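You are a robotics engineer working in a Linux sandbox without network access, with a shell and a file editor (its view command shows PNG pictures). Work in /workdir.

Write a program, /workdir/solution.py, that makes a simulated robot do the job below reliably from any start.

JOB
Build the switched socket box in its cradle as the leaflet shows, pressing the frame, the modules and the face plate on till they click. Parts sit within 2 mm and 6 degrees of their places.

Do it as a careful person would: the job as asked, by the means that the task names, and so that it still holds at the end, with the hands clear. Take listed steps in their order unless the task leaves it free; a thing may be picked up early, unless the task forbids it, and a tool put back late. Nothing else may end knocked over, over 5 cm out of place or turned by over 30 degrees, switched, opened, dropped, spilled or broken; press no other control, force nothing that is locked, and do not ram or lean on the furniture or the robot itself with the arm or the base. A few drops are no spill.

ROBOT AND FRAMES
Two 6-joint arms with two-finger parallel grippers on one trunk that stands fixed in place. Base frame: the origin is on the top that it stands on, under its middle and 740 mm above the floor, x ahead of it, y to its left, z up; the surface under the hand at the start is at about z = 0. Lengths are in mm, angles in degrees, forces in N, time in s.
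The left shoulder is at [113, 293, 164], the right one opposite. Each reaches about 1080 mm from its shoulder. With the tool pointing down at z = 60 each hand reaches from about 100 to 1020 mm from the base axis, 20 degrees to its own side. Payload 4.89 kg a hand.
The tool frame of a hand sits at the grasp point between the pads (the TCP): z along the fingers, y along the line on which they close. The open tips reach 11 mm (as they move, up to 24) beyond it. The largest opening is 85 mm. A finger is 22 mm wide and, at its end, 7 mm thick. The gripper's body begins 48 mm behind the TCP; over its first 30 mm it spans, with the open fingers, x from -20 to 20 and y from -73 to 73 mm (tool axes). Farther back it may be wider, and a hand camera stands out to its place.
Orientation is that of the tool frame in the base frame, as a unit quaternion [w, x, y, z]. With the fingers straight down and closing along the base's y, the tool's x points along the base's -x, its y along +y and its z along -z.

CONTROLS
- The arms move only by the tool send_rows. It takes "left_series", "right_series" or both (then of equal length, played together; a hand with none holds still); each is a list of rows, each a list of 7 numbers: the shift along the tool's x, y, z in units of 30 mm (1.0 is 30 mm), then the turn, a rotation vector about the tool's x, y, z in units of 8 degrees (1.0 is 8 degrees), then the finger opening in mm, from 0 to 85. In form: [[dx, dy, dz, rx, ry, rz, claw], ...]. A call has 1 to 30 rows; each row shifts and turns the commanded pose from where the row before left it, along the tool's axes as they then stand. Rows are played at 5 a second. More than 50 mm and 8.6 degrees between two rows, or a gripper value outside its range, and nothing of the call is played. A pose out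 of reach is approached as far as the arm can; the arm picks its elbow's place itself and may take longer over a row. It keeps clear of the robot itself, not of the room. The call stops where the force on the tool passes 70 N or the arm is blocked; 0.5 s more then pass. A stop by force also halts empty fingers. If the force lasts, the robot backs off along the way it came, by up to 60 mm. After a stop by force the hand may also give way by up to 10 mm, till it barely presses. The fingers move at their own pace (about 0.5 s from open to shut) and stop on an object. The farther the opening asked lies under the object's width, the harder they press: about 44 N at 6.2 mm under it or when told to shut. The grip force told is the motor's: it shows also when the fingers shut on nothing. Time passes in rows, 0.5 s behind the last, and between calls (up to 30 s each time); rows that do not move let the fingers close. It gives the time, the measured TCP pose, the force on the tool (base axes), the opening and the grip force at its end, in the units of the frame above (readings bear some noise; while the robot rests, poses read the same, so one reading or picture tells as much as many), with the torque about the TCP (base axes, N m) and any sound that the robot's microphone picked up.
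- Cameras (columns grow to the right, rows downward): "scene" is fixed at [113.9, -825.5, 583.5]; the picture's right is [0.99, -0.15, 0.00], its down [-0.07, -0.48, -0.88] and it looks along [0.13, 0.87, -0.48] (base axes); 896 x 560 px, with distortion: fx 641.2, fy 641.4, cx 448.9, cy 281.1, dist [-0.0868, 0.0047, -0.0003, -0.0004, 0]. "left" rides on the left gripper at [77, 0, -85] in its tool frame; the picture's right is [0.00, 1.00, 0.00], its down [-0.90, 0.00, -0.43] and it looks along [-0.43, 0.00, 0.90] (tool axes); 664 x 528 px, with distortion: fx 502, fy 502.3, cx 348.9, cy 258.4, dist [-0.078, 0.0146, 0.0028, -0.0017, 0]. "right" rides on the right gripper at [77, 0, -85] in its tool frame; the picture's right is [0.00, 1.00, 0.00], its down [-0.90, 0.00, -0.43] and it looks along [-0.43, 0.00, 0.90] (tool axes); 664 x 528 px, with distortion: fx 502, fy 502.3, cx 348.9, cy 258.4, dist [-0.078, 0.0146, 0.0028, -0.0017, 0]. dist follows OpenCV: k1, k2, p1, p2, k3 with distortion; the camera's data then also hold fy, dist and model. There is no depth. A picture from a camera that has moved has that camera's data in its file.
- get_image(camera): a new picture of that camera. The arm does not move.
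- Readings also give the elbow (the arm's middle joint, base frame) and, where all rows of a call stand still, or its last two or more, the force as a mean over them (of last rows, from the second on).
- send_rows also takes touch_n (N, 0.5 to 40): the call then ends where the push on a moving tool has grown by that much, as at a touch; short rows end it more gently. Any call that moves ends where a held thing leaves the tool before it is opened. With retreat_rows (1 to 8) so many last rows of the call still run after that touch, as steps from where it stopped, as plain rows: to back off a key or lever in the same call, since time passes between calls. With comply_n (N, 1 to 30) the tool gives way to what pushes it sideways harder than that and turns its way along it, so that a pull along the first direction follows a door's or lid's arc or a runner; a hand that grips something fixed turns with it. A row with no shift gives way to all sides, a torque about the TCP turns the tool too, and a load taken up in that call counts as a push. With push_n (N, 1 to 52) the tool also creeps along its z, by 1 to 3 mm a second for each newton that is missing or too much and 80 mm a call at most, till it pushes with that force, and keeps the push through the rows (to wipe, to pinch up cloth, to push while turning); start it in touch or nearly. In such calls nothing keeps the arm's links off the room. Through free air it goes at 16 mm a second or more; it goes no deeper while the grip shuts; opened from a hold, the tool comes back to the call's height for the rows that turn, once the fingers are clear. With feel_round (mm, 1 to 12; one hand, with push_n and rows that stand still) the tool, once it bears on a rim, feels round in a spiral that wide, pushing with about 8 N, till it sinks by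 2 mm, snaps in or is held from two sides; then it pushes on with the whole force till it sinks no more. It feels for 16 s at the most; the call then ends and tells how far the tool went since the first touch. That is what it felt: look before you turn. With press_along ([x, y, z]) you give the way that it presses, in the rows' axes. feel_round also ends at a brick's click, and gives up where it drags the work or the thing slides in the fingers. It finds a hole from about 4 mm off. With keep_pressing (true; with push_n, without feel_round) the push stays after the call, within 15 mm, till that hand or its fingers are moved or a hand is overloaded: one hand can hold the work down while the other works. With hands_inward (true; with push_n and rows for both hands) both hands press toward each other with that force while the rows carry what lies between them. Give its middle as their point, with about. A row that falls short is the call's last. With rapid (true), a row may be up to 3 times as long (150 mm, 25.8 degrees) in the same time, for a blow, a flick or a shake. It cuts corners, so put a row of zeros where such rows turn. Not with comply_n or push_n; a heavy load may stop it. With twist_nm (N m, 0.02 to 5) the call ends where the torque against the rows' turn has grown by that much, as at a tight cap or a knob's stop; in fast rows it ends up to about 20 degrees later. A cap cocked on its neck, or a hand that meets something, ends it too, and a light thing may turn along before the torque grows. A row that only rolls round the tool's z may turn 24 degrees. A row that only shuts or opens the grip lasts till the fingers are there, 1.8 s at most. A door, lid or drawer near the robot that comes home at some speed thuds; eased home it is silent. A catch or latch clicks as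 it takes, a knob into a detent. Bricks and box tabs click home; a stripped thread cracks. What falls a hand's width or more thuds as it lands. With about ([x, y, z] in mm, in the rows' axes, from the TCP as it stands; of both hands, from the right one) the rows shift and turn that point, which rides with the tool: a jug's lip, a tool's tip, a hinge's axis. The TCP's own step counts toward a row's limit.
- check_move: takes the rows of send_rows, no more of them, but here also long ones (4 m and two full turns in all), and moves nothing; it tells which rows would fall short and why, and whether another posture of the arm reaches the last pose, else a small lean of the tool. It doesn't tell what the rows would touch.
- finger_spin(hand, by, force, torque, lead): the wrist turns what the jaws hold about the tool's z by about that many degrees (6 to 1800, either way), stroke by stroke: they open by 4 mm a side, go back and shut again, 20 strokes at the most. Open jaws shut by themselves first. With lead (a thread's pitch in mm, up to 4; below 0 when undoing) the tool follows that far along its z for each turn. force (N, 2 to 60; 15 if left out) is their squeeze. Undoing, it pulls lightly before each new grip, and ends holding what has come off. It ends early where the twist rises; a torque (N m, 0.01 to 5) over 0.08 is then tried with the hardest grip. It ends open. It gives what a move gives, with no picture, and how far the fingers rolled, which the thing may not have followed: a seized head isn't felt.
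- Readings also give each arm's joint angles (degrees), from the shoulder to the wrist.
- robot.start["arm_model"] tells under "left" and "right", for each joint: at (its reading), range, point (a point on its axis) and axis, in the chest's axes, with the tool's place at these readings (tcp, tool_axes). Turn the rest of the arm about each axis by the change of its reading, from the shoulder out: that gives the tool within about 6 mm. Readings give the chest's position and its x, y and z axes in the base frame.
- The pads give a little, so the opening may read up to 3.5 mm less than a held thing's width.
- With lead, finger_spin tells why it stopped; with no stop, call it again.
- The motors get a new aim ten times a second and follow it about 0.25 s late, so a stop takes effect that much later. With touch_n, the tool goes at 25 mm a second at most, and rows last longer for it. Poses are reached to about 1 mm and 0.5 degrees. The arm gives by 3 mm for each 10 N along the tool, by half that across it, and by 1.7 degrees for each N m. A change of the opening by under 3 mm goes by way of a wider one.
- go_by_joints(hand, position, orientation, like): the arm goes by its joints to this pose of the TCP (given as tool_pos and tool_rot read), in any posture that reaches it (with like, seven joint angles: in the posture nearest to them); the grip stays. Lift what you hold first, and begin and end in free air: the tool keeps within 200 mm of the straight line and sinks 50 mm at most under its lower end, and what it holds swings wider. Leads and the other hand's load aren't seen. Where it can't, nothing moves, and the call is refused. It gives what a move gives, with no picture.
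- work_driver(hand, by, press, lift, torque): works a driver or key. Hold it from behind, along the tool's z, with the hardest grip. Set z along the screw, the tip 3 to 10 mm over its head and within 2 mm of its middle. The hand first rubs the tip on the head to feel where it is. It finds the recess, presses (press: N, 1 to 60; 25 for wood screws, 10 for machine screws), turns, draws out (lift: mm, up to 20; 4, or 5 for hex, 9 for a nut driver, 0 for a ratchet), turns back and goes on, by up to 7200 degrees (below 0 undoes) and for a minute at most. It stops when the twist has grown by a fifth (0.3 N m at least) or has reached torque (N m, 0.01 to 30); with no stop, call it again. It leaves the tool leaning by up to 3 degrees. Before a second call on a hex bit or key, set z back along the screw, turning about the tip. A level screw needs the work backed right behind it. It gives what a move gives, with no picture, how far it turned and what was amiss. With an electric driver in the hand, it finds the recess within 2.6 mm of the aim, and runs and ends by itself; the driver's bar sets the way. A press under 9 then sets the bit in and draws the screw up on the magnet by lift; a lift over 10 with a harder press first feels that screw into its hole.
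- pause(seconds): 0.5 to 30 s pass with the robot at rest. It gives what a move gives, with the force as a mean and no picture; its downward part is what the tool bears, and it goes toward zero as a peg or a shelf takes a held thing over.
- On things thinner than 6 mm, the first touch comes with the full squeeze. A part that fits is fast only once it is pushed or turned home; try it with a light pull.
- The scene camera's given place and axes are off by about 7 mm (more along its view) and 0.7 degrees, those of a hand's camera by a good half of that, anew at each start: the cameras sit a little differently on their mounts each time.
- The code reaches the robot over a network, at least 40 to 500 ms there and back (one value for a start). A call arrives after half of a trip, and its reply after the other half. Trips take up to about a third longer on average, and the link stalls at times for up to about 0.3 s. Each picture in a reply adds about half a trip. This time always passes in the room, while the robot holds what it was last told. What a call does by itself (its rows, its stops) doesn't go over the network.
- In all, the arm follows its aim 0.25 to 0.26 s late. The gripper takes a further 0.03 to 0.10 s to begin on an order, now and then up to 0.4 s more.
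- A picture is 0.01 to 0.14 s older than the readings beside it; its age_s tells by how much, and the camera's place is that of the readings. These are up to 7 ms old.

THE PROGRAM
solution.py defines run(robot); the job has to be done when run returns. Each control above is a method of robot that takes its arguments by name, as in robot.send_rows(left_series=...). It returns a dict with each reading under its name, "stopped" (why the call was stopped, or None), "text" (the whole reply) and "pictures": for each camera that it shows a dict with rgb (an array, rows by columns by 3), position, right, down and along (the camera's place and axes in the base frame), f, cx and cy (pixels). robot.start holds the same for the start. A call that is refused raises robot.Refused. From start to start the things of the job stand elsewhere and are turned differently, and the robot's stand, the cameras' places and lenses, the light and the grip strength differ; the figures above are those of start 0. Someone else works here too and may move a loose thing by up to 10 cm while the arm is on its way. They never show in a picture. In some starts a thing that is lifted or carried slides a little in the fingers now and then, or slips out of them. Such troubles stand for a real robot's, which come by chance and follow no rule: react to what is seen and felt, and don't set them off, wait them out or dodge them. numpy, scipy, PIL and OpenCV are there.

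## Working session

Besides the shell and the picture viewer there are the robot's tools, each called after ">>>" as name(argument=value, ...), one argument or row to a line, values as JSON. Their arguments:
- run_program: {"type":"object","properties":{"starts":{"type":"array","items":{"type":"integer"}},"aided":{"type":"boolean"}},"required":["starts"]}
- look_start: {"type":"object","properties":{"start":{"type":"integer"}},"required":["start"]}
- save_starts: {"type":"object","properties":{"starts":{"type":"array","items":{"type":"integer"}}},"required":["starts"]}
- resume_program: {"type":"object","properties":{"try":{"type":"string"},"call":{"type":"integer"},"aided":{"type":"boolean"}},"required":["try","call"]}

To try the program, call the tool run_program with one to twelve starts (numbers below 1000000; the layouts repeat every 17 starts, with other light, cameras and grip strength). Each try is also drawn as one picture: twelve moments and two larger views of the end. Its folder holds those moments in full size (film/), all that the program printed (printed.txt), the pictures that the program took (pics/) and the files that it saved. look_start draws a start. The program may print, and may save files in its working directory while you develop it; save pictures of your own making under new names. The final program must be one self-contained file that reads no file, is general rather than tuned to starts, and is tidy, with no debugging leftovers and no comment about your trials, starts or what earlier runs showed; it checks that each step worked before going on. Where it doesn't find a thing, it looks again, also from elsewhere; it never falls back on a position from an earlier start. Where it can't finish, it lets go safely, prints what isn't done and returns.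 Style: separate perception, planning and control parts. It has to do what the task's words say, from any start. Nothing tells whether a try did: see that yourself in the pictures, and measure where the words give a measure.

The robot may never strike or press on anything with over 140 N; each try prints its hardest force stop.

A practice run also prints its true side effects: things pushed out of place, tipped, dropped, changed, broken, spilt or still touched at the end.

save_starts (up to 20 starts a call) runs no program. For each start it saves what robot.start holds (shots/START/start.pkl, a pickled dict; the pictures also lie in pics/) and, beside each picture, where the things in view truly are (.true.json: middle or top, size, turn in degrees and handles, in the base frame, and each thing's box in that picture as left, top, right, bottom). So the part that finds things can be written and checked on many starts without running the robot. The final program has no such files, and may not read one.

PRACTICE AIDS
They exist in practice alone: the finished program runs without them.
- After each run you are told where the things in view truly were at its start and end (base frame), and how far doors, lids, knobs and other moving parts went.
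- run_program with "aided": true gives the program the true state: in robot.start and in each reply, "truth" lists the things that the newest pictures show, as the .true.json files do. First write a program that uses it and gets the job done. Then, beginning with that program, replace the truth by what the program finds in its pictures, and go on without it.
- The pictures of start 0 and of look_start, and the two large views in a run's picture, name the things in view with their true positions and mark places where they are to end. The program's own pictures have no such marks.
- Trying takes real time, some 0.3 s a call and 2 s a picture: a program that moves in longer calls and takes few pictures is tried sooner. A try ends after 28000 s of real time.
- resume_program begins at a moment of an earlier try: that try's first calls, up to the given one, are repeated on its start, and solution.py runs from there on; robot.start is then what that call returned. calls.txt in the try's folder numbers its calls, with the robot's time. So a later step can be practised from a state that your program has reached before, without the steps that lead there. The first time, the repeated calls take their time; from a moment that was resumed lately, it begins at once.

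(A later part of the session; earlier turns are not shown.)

```bash
cd /workdir; ls -la dev dev/src; wc -l dev/src/*.py; cat dev/src/00_head.py dev/src/10_shapes.py
```

```text
dev:
total 117752
drwxr-xr-x 3 agent agent     4096 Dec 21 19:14 .
drwxr-xr-x 7 agent agent     4096 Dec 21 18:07 ..
-rw-r--r-- 1 agent agent     2037 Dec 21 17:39 base0.py
-rw-r--r-- 1 agent agent     6540 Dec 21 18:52 cal.pkl
-rw-r--r-- 1 agent agent      232 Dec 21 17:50 cal0.npy
-rw-r--r-- 1 agent agent     1859 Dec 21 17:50 cal0.py
-rw-r--r-- 1 agent agent     1857 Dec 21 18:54 dims.py
-rw-r--r-- 1 agent agent     5130 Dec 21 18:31 exp1.py
-rw-r--r-- 1 agent agent 60214088 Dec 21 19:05 feat.npy
-rw-r--r-- 1 agent agent     3023 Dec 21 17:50 geo0.py
-rw-r--r-- 1 agent agent     2772 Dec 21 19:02 lib.py
-rw-r--r-- 1 agent agent      577 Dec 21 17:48 mont.py
-rw-r--r-- 1 agent agent 60214088 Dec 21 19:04 pix.npy
-rw-r--r-- 1 agent agent     3264 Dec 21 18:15 probe.py
-rw-r--r-- 1 agent agent      393 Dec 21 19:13 prof.py
-rw-r--r-- 1 agent agent     1113 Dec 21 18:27 show1.py
-rw-r--r-- 1 agent agent      466 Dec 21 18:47 show2.py
drwxr-xr-x 2 agent agent     4096 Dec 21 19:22 src
-rw-r--r-- 1 agent agent     3561 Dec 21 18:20 stub.py
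-rw-r--r-- 1 agent agent     1377 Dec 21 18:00 t1.py
-rw-r--r-- 1 agent agent      817 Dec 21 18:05 t2.py
-rw-r--r-- 1 agent agent     1012 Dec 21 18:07 t3.py
-rw-r--r-- 1 agent agent      532 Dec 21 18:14 t4.py
-rw-r--r-- 1 agent agent     1823 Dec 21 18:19 t5.py
-rw-r--r-- 1 agent agent      654 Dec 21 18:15 tk.py
-rw-r--r-- 1 agent agent      501 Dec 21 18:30 tk2.py
-rw-r--r-- 1 agent agent      131 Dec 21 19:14 two.sh
-rw-r--r-- 1 agent agent      801 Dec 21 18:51 v1.py
-rw-r--r-- 1 agent agent     1441 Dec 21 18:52 v2.py
-rw-r--r-- 1 agent agent     1595 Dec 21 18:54 v3.py
-rw-r--r-- 1 agent agent      648 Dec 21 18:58 v4.py
-rw-r--r-- 1 agent agent     1640 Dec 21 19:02 v5.py
-rw-r--r-- 1 agent agent     1266 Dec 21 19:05 v6.py
-rw-r--r-- 1 agent agent      787 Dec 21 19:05 v7.py
-rw-r--r-- 1 agent agent     2293 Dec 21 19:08 v8.py
-rw-r--r-- 1 agent agent     2828 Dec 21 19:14 v9.py

dev/src:
total 96
drwxr-xr-x 2 agent agent  4096 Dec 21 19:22 .
drwxr-xr-x 3 agent agent  4096 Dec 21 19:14 ..
-rw-r--r-- 1 agent agent  3137 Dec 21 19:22 00_head.py
-rw-r--r-- 1 agent agent  6279 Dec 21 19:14 10_shapes.py
-rw-r--r-- 1 agent agent  6730 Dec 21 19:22 15_parts.py
-rw-r--r-- 1 agent agent 10132 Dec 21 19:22 20_view.py
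-rw-r--r-- 1 agent agent 18609 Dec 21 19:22 22_colour.py
-rw-r--r-- 1 agent agent  4652 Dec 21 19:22 25_bench.py
-rw-r--r-- 1 agent agent 14647 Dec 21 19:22 30_kin.py
-rw-r--r-- 1 agent agent  7935 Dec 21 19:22 35_grasp.py
-rw-r--r-- 1 agent agent  4077 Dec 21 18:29 40_control.py
  101 dev/src/00_head.py
  116 dev/src/10_shapes.py
  122 dev/src/15_parts.py
  184 dev/src/20_view.py
  335 dev/src/22_colour.py
  101 dev/src/25_bench.py
  278 dev/src/30_kin.py
  134 dev/src/35_grasp.py
   86 dev/src/40_control.py
 1457 total
"""Builds the switched socket box in its cradle, step by step as the leaflet shows.

Parts of the program: frames and shapes, perception, planning, control, the job.
Lengths are in mm and angles in degrees; a pose is a 4 x 4 matrix in the robot's base frame.
"""
import itertools
from dataclasses import dataclass, replace
from functools import cached_property, lru_cache

import cv2
import numpy as np
from scipy.spatial import ConvexHull
from scipy.spatial.distance import cdist
from scipy.spatial.transform import Rotation

# ======================================================================================
# Frames
# ======================================================================================

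UP = np.array([0.0, 0.0, 1.0])


def pose(rotation=None, position=(0.0, 0.0, 0.0)):
    matrix = np.eye(4)
    if rotation is not None:
        matrix[:3, :3] = rotation
    matrix[:3, 3] = position
    return matrix


def shift(x=0.0, y=0.0, z=0.0):
    return pose(None, (x, y, z))


def turn(axis, degrees):
    """A turn about "x", "y" or "z"."""
    cos, sin = np.cos(np.radians(degrees)), np.sin(np.radians(degrees))
    i, j = {"x": (1, 2), "y": (2, 0), "z": (0, 1)}[axis]
    matrix = np.eye(4)
    matrix[i, i], matrix[i, j], matrix[j, i], matrix[j, j] = cos, -sin, sin, cos
    return matrix


def twist(vector):
    """The pose of a shift (first three numbers) and a rotation vector in degrees (last three)."""
    return pose(cv2.Rodrigues(np.radians(np.asarray(vector[3:6], float)))[0], vector[:3])


def untwist(matrix):
    spin = (matrix[(2, 0, 1), (1, 2, 0)] - matrix[(1, 2, 0), (2, 0, 1)]) / 2
    sine, cosine = np.linalg.norm(spin), (np.trace(matrix[:3, :3]) - 1.0) / 2
    if cosine < -0.9:
        return np.concatenate([matrix[:3, 3], Rotation.from_matrix(matrix[:3, :3]).as_rotvec(degrees=True)])
    return np.concatenate([matrix[:3, 3], spin * np.degrees(np.arctan2(sine, cosine)) / max(sine, 1e-12)])


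def inverse(matrix):
    return pose(matrix[:3, :3].T, -matrix[:3, :3].T @ matrix[:3, 3])


def apply(matrix, points):
    return np.asarray(points, float) @ matrix[:3, :3].T + matrix[:3, 3]


def unit(vectors):
    return vectors / np.maximum(np.linalg.norm(vectors, axis=-1, keepdims=True), 1e-9)


def gap(first, second):
    """Distance and angle between two poses."""
    vector = untwist(inverse(first) @ second)
    return np.linalg.norm(vector[:3]), np.linalg.norm(vector[3:])


def blend(first, second, share):
    return first @ twist(untwist(inverse(first) @ second) * share)


def wrap(degrees):
    return (degrees + 180.0) % 360.0 - 180.0


def heading(vector):
    return np.degrees(np.arctan2(vector[1], vector[0]))


def angle_between(first, second):
    return np.degrees(np.arccos(np.clip(unit(first) @ unit(second), -1.0, 1.0)))


def swing(start, end):
    """The smallest rotation that takes one direction to another."""
    axis = unit(np.cross(start, end))
    return twist(np.r_[0.0, 0.0, 0.0, axis * angle_between(start, end)])


def turned_in_place(matrix, rotation):
    return pose(rotation[:3, :3] @ matrix[:3, :3], matrix[:3, 3])


TOOL_DOWN = turn("y", 180.0)


# ======================================================================================
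# Shapes
# ======================================================================================

MAT, WOOD, BROWN, WHITE, GREY, DARK, RED, GREEN, BRASS, UNKNOWN = range(10)


def box(xs, ys, zs):
    """The corners of a box; a single number stands for minus to plus that number."""
    return np.array(list(itertools.product(*[(-span, span) if np.isscalar(span) else span for span in (xs, ys, zs)])), float)


def slab(outline, ys):
    """An outline in x and z, drawn out along y."""
    return np.array([(x, y, z) for x, z in outline for y in ys], float)


def circle(x, y, radius):
    angles = np.radians(np.arange(22.5, 360.0, 45.0))
    return np.c_[x + 1.05 * radius * np.cos(angles), y + 1.05 * radius * np.sin(angles)]


def disc(x, y, radius, zs):
    return np.array([(*point, z) for point in circle(x, y, radius) for z in zs])


def mirrored(solids, axis):
    """The solids together with their mirror images across x = 0 (axis 0) or y = 0 (axis 1)."""
    return solids + [(points * np.where(np.arange(3) == axis, -1.0, 1.0), material) for points, material in solids]


class Shape:
    """A rigid thing made of convex solids, each given by its corners and its material."""

    def __init__(self, solids, spacing=2.0):
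        self.solids, self.spacing = solids, spacing
        self.corners = np.vstack([points for points, _ in solids])
        self.low, self.high = self.corners.min(axis=0), self.corners.max(axis=0)
        self.middle, self.half = (self.low + self.high) / 2, (self.high - self.low) / 2
        self.hulls = [ConvexHull(points) for points, _ in solids]
        planes = [hull.equations[np.unique(hull.equations.round(4) + 0.0, axis=0, return_index=True)[1]] for hull in self.hulls]
        self.planes = np.vstack(planes)
        self.plane_solid = np.repeat(np.arange(len(solids)), [len(faces) for faces in planes])
        self.first_plane = np.searchsorted(self.plane_solid, np.arange(len(solids)))
        self.materials = np.array([material for _, material in solids])

    def cast(self, origins, rays):
        """Where rays first meet the shape: distance (infinite for a miss), material and face normal."""
        slopes = rays @ self.planes[:, :3].T + 1e-9
        distances = -(origins @ self.planes[:, :3].T + self.planes[:, 3]) / slopes
        entries = np.where(slopes < 0.0, distances, -np.inf)
        enter = np.maximum.reduceat(entries, self.first_plane, axis=1)
        leave = np.minimum.reduceat(np.where(slopes > 0.0, distances, np.inf), self.first_plane, axis=1)
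        enter[(enter > leave) | (enter < 0.0)] = np.inf
        solid = enter.argmin(axis=1)
        face = np.where(self.plane_solid == solid[:, None], entries, -np.inf).argmax(axis=1)
        return enter.min(axis=1), self.materials[solid], self.planes[face, :3]

    @cached_property
    def edges(self):
        """Points along the solids' edges, with the direction of each."""
        points, directions = [], []
        for hull in self.hulls:
            for face, corner in itertools.product(range(len(hull.simplices)), range(3)):
                other = hull.neighbors[face, corner]
                start, end = hull.points[np.delete(hull.simplices[face], corner)]
                length = np.linalg.norm(end - start)
                if other > face and length > 1.2 and hull.equations[face, :3] @ hull.equations[other, :3] < 0.99:
                    count = max(int(length / self.spacing), 1)
                    points.append(start + (np.arange(count)[:, None] + 0.5) / count * (end - start))
                    directions.append(np.tile((end - start) / length, (count, 1)))
        return np.vstack(points), np.vstack(directions)

    @cached_property
    def skin(self):
        """Points spread over the outside, with the area that each stands for as a vector along its normal, and materials."""
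        counts = np.ceil(2 * self.half / self.spacing).astype(int)
        steps = 2 * self.half / counts
        points, areas, materials = [], [], []
        for axis, sign in itertools.product(range(3), (-1.0, 1.0)):
            outward = sign * np.eye(3)[axis]
            spans = [[self.middle[i] + sign * (self.half[i] + 1.0)] if i == axis else
                     self.low[i] + (np.arange(counts[i]) + 0.5) * steps[i] for i in range(3)]
            origins = np.array(list(itertools.product(*spans)))
            distances, found, _ = self.cast(origins, np.tile(-outward, (len(origins), 1)))
            hit = np.isfinite(distances)
            points.append(origins[hit] - distances[hit, None] * outward)
            areas.append(np.tile(outward * steps.prod() / steps[axis], (hit.sum(), 1)))
            materials.append(found[hit])
        order = np.random.default_rng(0).permutation(sum(map(len, points)))
        return np.vstack(points)[order], np.vstack(areas)[order], np.concatenate(materials)[order]

    def sample(self, count):
        """At most so many points of the skin, which together stand for all of it."""
        points, areas, materials = self.skin
        return points[:count], areas[:count] * max(len(points) / count, 1.0), materials[:count]


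def cast(scene, origin, rays):
    """Where rays first meet a scene, a list of (shape, pose): distance, material, normal and place in the list."""
    distances, materials = np.full(len(rays), np.inf), np.full(len(rays), MAT)
    normals, owners = np.tile(UP, (len(rays), 1)), np.full(len(rays), -1)
    for owner, (shape, placed) in enumerate(scene):
        start, local = apply(inverse(placed), origin), rays @ placed[:3, :3] + 1e-9
        lows, highs = (shape.low - start) / local, (shape.high - start) / local
        enter, leave = np.minimum(lows, highs).max(axis=1), np.maximum(lows, highs).min(axis=1)
        near = np.flatnonzero((enter <= leave) & (leave > 0.0) & (enter < distances))
        if len(near):
            distance, material, normal = shape.cast(start, local[near])
            first = distance < distances[near]
            hit = near[first]
            distances[hit], materials[hit], owners[hit] = distance[first], material[first], owner
            normals[hit] = normal[first] @ placed[:3, :3].T
    return distances, materials, normals, owners
```

```bash
cd /workdir; cat dev/src/15_parts.py dev/src/20_view.py
```

```text
# ======================================================================================
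# The kit. Each thing's frame lies in the middle of its underside, with z up.
# ======================================================================================

def shell_shape():
    """The back shell; its notched wall is at -y."""
    front = (-30.0, -27.6)
    half = [box((57.6, 60.0), 30.0, (0.0, 30.0)),
            slab([(36.0, 0.0), (60.0, 0.0), (60.0, 30.0), (37.5, 30.0), (36.0, 28.5)], front),
            box((20.0, 36.0), front, (0.0, 12.0)),
            box((46.6, 57.6), 12.0, (0.0, 30.0)),
            np.vstack([disc(51.0, 0.0, 2.7, (30.0, 33.0)), disc(51.0, 0.0, 1.0, (36.5,))]),
            box((18.2, 18.9), (-7.0, 11.0), (0.0, 5.3))]
    whole = [box(60.0, 30.0, (0.0, 2.5)), box(60.0, (27.6, 30.0), (0.0, 30.0)),
             slab([(-20.0, 0.0), (20.0, 0.0), (20.0, 28.5), (18.5, 30.0), (-18.5, 30.0), (-20.0, 28.5)], front),
             box(18.9, (-7.0, -6.3), (0.0, 5.3)), box(18.9, (10.3, 11.0), (0.0, 5.3))]
    return Shape(mirrored([(points, WHITE) for points in half], 0) + [(points, WHITE) for points in whole], 2.5)


def board_shape():
    """The work board with the cradle, the empty nests and the frame's stand, in the shell's frame."""
    cradle = [(box((40.0, 70.5), (30.8, 40.5), (0.0, 8.5)), BROWN), (box((60.8, 70.5), (15.0, 40.5), (0.0, 8.5)), BROWN)]
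    nests = [box((x - 14.5, x + 14.5), (-40.0, 6.0), (0.0, 5.0)) for x in (111.0, 158.0, 205.0, 252.0)]
    nests += [box((x - 16.5, x + 16.5), (-33.5, -14.5), (0.0, 5.0)) for x in (-186.0, -243.0)]
    stand = box((-241.0, -139.0), (49.0, 91.0), (0.0, 10.0))
    return Shape([(box(280.0, (-60.0, 150.0), (-BOARD_THICKNESS, 0.0)), WOOD)] + mirrored(mirrored(cradle, 0), 1)
                 + [(points, BROWN) for points in nests + [stand]], 8.0)


def terminal_shape():
    screws = [(disc(x, y, 2.15, (13.0, 15.0)), BRASS) for x in (-10.0, 0.0, 10.0) for y in (-3.05, 3.05)]
    holes = [(slab(circle(x, 6.3, 2.0), (-6.95, 6.95)), BROWN) for x in (-10.0, 0.0, 10.0)]
    return Shape([(box(16.85, 6.85, (0.0, 14.1)), GREEN)] + screws + holes, 1.5)


def entry_shape():
    flange = slab([(-9.0, 0.0), (9.0, 0.0), (10.95, 2.0), (10.95, 17.8), (-10.95, 17.8), (-10.95, 2.0)], (1.75, 4.1))
    return Shape(mirrored([(flange, DARK)], 1) + [(box(7.6, 1.75, (0.0, 17.8)), DARK)], 1.2)


def frame_shape():
    def rail(inner, outer, length):
        return np.vstack([box((inner, outer), length, (0.0, 5.6)), box((inner + 1.2, outer), length, (5.6, 6.8))])

    ends = mirrored([(rail(42.5, 56.55, 26.5), GREY)], 0)
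    sides = mirrored([(rail(17.4, 26.5, 56.55)[:, (1, 0, 2)], GREY)], 1)
    bars = [(np.vstack([box((x - 1.5, x + 1.5), 20.0, (0.0, 5.6)), box((x - 0.4, x + 0.4), 20.0, (6.7, 6.8))]), GREY)
            for x in (-22.0, 0.0, 22.0)]
    return Shape(ends + sides + bars, 2.5)


def module_shape(face):
    return Shape([(box(10.55, 19.95, (18.2, 26.9)), WHITE), (box(8.5, 16.8, (0.0, 18.2)), DARK)] + face, 1.5)


def plate_shape():
    ends = [(box((44.6, 59.95), 29.95, (13.0, 15.0)), WHITE), (box((57.4, 59.95), 29.95, (0.0, 15.0)), WHITE)]
    sides = [(box(59.95, (20.65, 29.95), (13.0, 15.0)), WHITE), (box(59.95, (27.4, 29.95), (0.0, 15.0)), WHITE)]
    return Shape(mirrored(ends, 0) + mirrored(sides, 1), 2.5)


@dataclass(eq=False)
class Kind:
    """A kind of part. It looks the same after a half turn about z and is fitted with the fingers closing along its y."""
    name: str
    shape: Shape
    grip_zone: np.ndarray = None    # the box on whose sides the pads bear
    grip_depth: float = 0.0         # how far the finger tips go below the top of that box
    lead_in: float = 0.0            # the height over its seat at which the part meets the box
    entered: float = 0.0            # below this height over its seat it has found its way in
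    press_opening: float = 0.0      # the opening at which the finger tips can press on it
    snaps: bool = False
    upright_bonus: float = 0.03

    @cached_property
    def rests(self):
        """The poses in which the part lies still on a level surface, with its middle over the origin."""
        hull, poses = ConvexHull(self.shape.corners), []
        for plane in hull.equations:
            corners = self.shape.corners[np.abs(self.shape.corners @ plane[:3] + plane[3]) < 0.2]
            lying = swing(plane[:3], -UP) if plane[2] < 0.999 else turn("x", 180.0)
            lying = shift(*-apply(lying, self.shape.middle)[:2], -plane[3]) @ lying
            steady = ConvexHull(apply(lying, corners)[:, :2]).equations[:, 2].max() < -2.5
            if steady and not any(np.allclose(np.abs(other[2, :3]), np.abs(lying[2, :3]), atol=0.2)
                                  and abs(other[2, 2] - lying[2, 2]) < 0.5 for other in poses):
                poses.append(lying)
        return sorted(poses, key=lambda lying: -lying[2, 2])


BOARD_THICKNESS = 9.0
BOARD = board_shape()
LEAFLET = Shape([(slab([(-2.0, 0.0), (193.0, 0.0), (186.0, 268.0), (-2.0, 3.0)], (-213.0, 213.0)), UNKNOWN)])
ROCKER = [(box(7.75, 15.4, (26.0, 29.6)), RED)]
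SLOTS = mirrored([(box(4.0, (5.3, 7.6), (26.0, 27.0)), DARK), (disc(0.0, 9.35, 2.8, (26.0, 27.0)), DARK)], 1)
MODULE_CAP = box(10.6, 20.0, (18.0, 27.0))

SHELL = Kind("back shell", shell_shape())
TERMINAL = Kind("terminal block", terminal_shape(), box(17.0, 7.0, (0.0, 14.0)), 7.5, 3.0, 1.5)
ENTRY = Kind("cord entry", entry_shape(), box(11.0, 4.4, (0.0, 18.0)), 9.0, 18.0, 4.0, upright_bonus=0.08)
FRAME = Kind("frame", frame_shape(), box(56.5, 26.5, (0.0, 7.0)), 5.0, 6.5, 2.2, 39.0, True, upright_bonus=0.2)
SWITCH = Kind("switch", module_shape(ROCKER), MODULE_CAP, 6.8, 18.0, 13.5, 32.0, True)
OUTLET = Kind("outlet", module_shape(SLOTS), MODULE_CAP, 6.8, 18.0, 13.5, 28.0, True)
PLATE = Kind("face plate", plate_shape(), box(60.0, 30.0, (0.0, 15.0)), 10.0, 8.0, 2.2, 44.0, True)
MODULES = (SWITCH, OUTLET)

# The leaflet's steps in their order: each part with its seat in the shell's frame.
LEAFLET_STEPS = [(TERMINAL, shift(0.0, 2.0, 2.5)),
                 (ENTRY, shift(-28.0, -28.8, 12.0)), (ENTRY, shift(28.0, -28.8, 12.0)),
                 (FRAME, shift(0.0, 0.0, 30.0)),
                 (SWITCH, shift(-11.0, 0.0, 19.0)), (SWITCH, shift(11.0, 0.0, 19.0)),
                 (OUTLET, shift(-33.0, 0.0, 19.0)), (OUTLET, shift(33.0, 0.0, 19.0)),
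                 (PLATE, shift(0.0, 0.0, 30.0))]


@lru_cache(maxsize=None)
def box_shape(steps):
    """The shell with the parts of these steps in it."""
    parts = [(apply(seat, points), material) for kind, seat in (LEAFLET_STEPS[step] for step in steps)
             for points, material in kind.shape.solids]
    return Shape(SHELL.shape.solids + parts, 3.0)


# ======================================================================================
# Perception: pictures and edges
# ======================================================================================

LOOKS = np.array([[75, 108, 88], [150, 122, 80], [110, 76, 48], [205, 205, 205], [125, 130, 140],
                  [40, 40, 42], [185, 48, 42], [45, 112, 55], [205, 160, 70], [60, 60, 60]], float)


def stated_pose(picture):
    left, _, right = np.linalg.svd(np.array([picture["right"], picture["down"], picture["along"]]).T)
    return pose(left @ right, picture["position"])


@lru_cache(maxsize=None)
def finger_shape(opening):
    """What hides the scene from a hand's own camera, in the tool frame."""
    tip, inner = tip_depth(opening), opening / 2
    pad = box(11.3, (inner - 0.2, inner + 7.0), (tip - 39.0, tip + 0.3))
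    bracket = box(12.0, (inner + 2.0, inner + 15.0), (tip - 45.0, tip - 4.0))
    links = np.vstack([box(20.0, (inner - 3.0, inner + 26.0), (tip - 60.0, tip - 33.0)), box(20.0, (10.0, 50.0 + 0.35 * opening), (-70.0, -45.0))])
    return Shape(mirrored([(pad, UNKNOWN), (bracket, UNKNOWN), (links, UNKNOWN)], 1))


class View:
    """A picture from a hand's camera, with the place from which it was taken."""

    def __init__(self, picture, stated, camera_fix, tool, opening):
        self.rgb = cv2.GaussianBlur(picture["rgb"][..., :3].astype(np.float32), (0, 0), 0.7)
        self.size = np.array(self.rgb.shape[1::-1])
        self.focal = np.array([picture["f"], picture.get("fy", picture["f"])])
        self.centre = np.array([picture["cx"], picture["cy"]])
        self.distortion = np.array(picture.get("dist", np.zeros(5)), float)
        self.stated, self.pose = stated, stated @ camera_fix
        self.tool = tool
        self.fingers = (finger_shape(round(opening)), tool)
        self.fits = None

    @property
    def origin(self):
        return self.pose[:3, 3]

    def pixels(self, local):
        """The pixels of points given in the camera's frame."""
        depth = np.maximum(local[..., 2], 1.0)
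        x, y = np.clip(local[..., 0] / depth, -1.5, 1.5), np.clip(local[..., 1] / depth, -1.5, 1.5)
        k1, k2, p1, p2, k3 = self.distortion
        square = x * x + y * y
        gain = 1.0 + square * (k1 + square * (k2 + square * k3))
        bent = [x * gain + 2 * p1 * x * y + p2 * (square + 2 * x * x), y * gain + p1 * (square + 2 * y * y) + 2 * p2 * x * y]
        return np.stack(bent, axis=-1) * self.focal + self.centre

    def project(self, points):
        return self.pixels(apply(inverse(self.pose), points))

    def rays(self, pixels):
        matrix = np.array([[self.focal[0], 0.0, self.centre[0]], [0.0, self.focal[1], self.centre[1]], [0.0, 0.0, 1.0]])
        flat = cv2.undistortPoints(np.asarray(pixels, float).reshape(-1, 1, 2), matrix, self.distortion).reshape(-1, 2)
        return unit(np.c_[flat, np.ones(len(flat))]) @ self.pose[:3, :3].T

    def on_level(self, pixels, height):
        """Where the rays of pixels come down to a height."""
        rays = self.rays(pixels)
        return self.origin + rays * (height - self.origin[2]) / np.minimum(rays[:, 2:], -0.05)

    def inside(self, pixels, border=3.0):
        return np.all((pixels > border) & (pixels < self.size - 1 - border), axis=-1)

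    def colours(self, pixels):
        pixels = pixels.astype(np.float32)
        return cv2.remap(self.rgb, pixels[..., 0], pixels[..., 1], cv2.INTER_LINEAR, borderMode=cv2.BORDER_REPLICATE)


class Contour:
    """The edges of a shape that should show in a view, and where they are found in it."""

    def __init__(self, view, shape, placed, scene):
        self.view = view
        points, directions = shape.edges
        world = apply(placed, points)
        pixels = view.project(world)
        tangents = unit(view.project(apply(placed, points + 0.1 * directions)) - pixels)
        normals = tangents[:, ::-1] * (-1.0, 1.0)
        shown = np.flatnonzero(view.inside(pixels))
        expected = np.zeros((len(shown), 3))
        if len(shown):
            ranges = np.linalg.norm(world[shown] - view.origin, axis=1)
            everything = [(shape, placed), view.fingers, *scene]
            sides = [cast(everything, view.origin, view.rays(pixels[shown] + side * normals[shown])) for side in (-1.2, 1.2)]
            distances, materials, faces, owners = (np.array(column) for column in zip(*sides))
            offsets = np.minimum(distances, 5000.0) - ranges
            own = ((owners == 0) & (np.abs(offsets) < 2.5)).any(axis=0) & (offsets > -2.5).all(axis=0)
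            shades = (0.75 + 0.25 * faces[..., 2]) * np.where((offsets > 3.0) & (owners == 0), 0.8, 1.0)
            looks = LOOKS[materials] * shades[..., None]
            expected = looks[1] - looks[0]
            distinct = np.linalg.norm(expected, axis=1) > 0.12 * np.linalg.norm(looks, axis=2).max(axis=0)
            kept = own & distinct & (materials != UNKNOWN).all(axis=0)
            shown, expected = shown[kept], expected[kept]
        self.points, self.normals, self.expected = points[shown], normals[shown], unit(expected)
        self.found, self.weights = pixels[shown], np.zeros(len(shown))

    def search(self, placed, reach):
        """Looks across each edge, so many pixels far, for the best change of colour."""
        if not len(self.points):
            return
        pixels = self.view.project(apply(placed, self.points))
        steps = np.arange(-reach - 1.5, reach + 1.6, 0.5)
        lines = pixels[:, None] + self.normals[:, None] * steps[:, None]
        along = self.normals[:, None, ::-1] * (-1.0, 1.0)
        profiles = sum(self.view.colours(lines + side * along) for side in (-1.5, 0.0, 1.5)) / 3
        changes, steps = profiles[:, 2:] - profiles[:, :-2], steps[1:-1]
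        strength = np.linalg.norm(changes, axis=2)
        agreement = 0.6 + 0.4 * (unit(changes) * self.expected[:, None]).sum(axis=2)
        peaks = np.zeros_like(strength)
        peaks[:, 1:-1] = (strength[:, 1:-1] >= strength[:, :-2]) & (strength[:, 1:-1] > strength[:, 2:])
        merits = peaks * np.sqrt(strength) * agreement * np.exp(-0.5 * (steps / reach) ** 2)
        rows, best = np.arange(len(pixels)), np.clip(merits.argmax(axis=1), 1, len(steps) - 2)
        before, peak, after = (strength[rows, best + i] for i in (-1, 0, 1))
        offsets = steps[best] + 0.25 * np.clip((before - after) / np.minimum(before - 2 * peak + after, -1e-6), -1.0, 1.0)
        brightness = profiles[rows, best + 1].mean(axis=1)
        self.found = pixels + self.normals * offsets[:, None]
        self.weights = peaks[rows, best] * agreement[rows, best] * np.clip((peak - 1.0) / (3.0 + 0.07 * brightness), 0.0, 1.0)

    def misses(self, to_camera):
        """How many pixels each edge lies off what was found, with the shape at a pose in the camera's frame."""
        return ((self.view.pixels(apply(to_camera, self.points)) - self.found) * self.normals).sum(axis=1)


def solve(misses, weights, start, priors, tolerance, rounds=3):
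    """Robust least squares: the values for which the weighted misses (pixels) and the priors (sigmas) are smallest."""
    values = np.array(start, float)
    for _ in range(rounds):
        errors, pulls = misses(values), priors(values)
        nudged = values + 0.01 * np.eye(len(values))
        slopes = np.array([misses(other) - errors for other in nudged]).T / 0.01
        prior_slopes = np.array([priors(other) - pulls for other in nudged]).T / 0.01
        step = np.zeros(len(values))
        for _ in range(4):
            trust = weights / (1.0 + ((errors + slopes @ step) / tolerance) ** 2) ** 2 / (2.0 * tolerance) ** 2
            information = slopes.T @ (slopes * trust[:, None]) + prior_slopes.T @ prior_slopes
            step = -np.linalg.solve(information, slopes.T @ (trust * errors) + prior_slopes.T @ pulls)
        values += step
    return values


def fit_edges(views, shape, placed, scene, prior, sigmas, reaches=(6.0, 4.0, 2.5, 1.5), frame=None):
    """The pose at which a shape's edges match the views. The prior's sigmas hold along the axes of the given frame."""
    pivot = pose(None if frame is None else frame[:3, :3], apply(prior, shape.middle))
    local = inverse(pivot) @ prior
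    values = untwist(inverse(pivot) @ placed @ inverse(local))
    for reach in reaches:
        contours = [Contour(view, shape, placed, scene) for view in views]
        for contour in contours:
            contour.search(placed, reach)
        cameras = [inverse(view.pose) @ pivot for view in views]

        def misses(vector):
            moved = twist(vector) @ local
            return np.concatenate([contour.misses(camera @ moved) for contour, camera in zip(contours, cameras)])

        weights = np.concatenate([contour.weights for contour in contours])
        values = solve(misses, weights, values, lambda vector: vector / sigmas, reach / 2.0, 2)
        placed = pivot @ twist(values) @ local
    return placed, float((weights * (np.abs(misses(values)) < 1.0)).sum() / max(len(weights), 20))


def calibrate(views, shape, poses, scene, camera_fix):
    """The camera's true pose on its mount and the shape's pose, from views of it and its pose as each view shows it."""
    placed = poses[0]
    values = np.r_[untwist(camera_fix), np.zeros(6)]
    sigmas = np.array([5.0, 5.0, 5.0, 0.5, 0.5, 0.5, 20.0, 20.0, 20.0, 2.0, 2.0, 10.0])
    for tolerance in (30.0, 8.0, 2.0, 1.0, 0.7):
        contours = [Contour(view, shape, seen, scene) for view, seen in zip(views, poses)]
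        for contour, seen in zip(contours, poses):
            contour.search(seen, 2.0)

        def misses(vector):
            back, moved = inverse(twist(vector[:6])), placed @ twist(vector[6:])
            return np.concatenate([contour.misses(back @ inverse(contour.view.stated) @ moved) for contour in contours])

        weights = np.concatenate([contour.weights for contour in contours])
        values = solve(misses, weights, values, lambda vector: vector / sigmas, tolerance)
    return twist(values[:6]), placed @ twist(values[6:]), float((weights * (np.abs(misses(values)) < 1.0)).mean())
```

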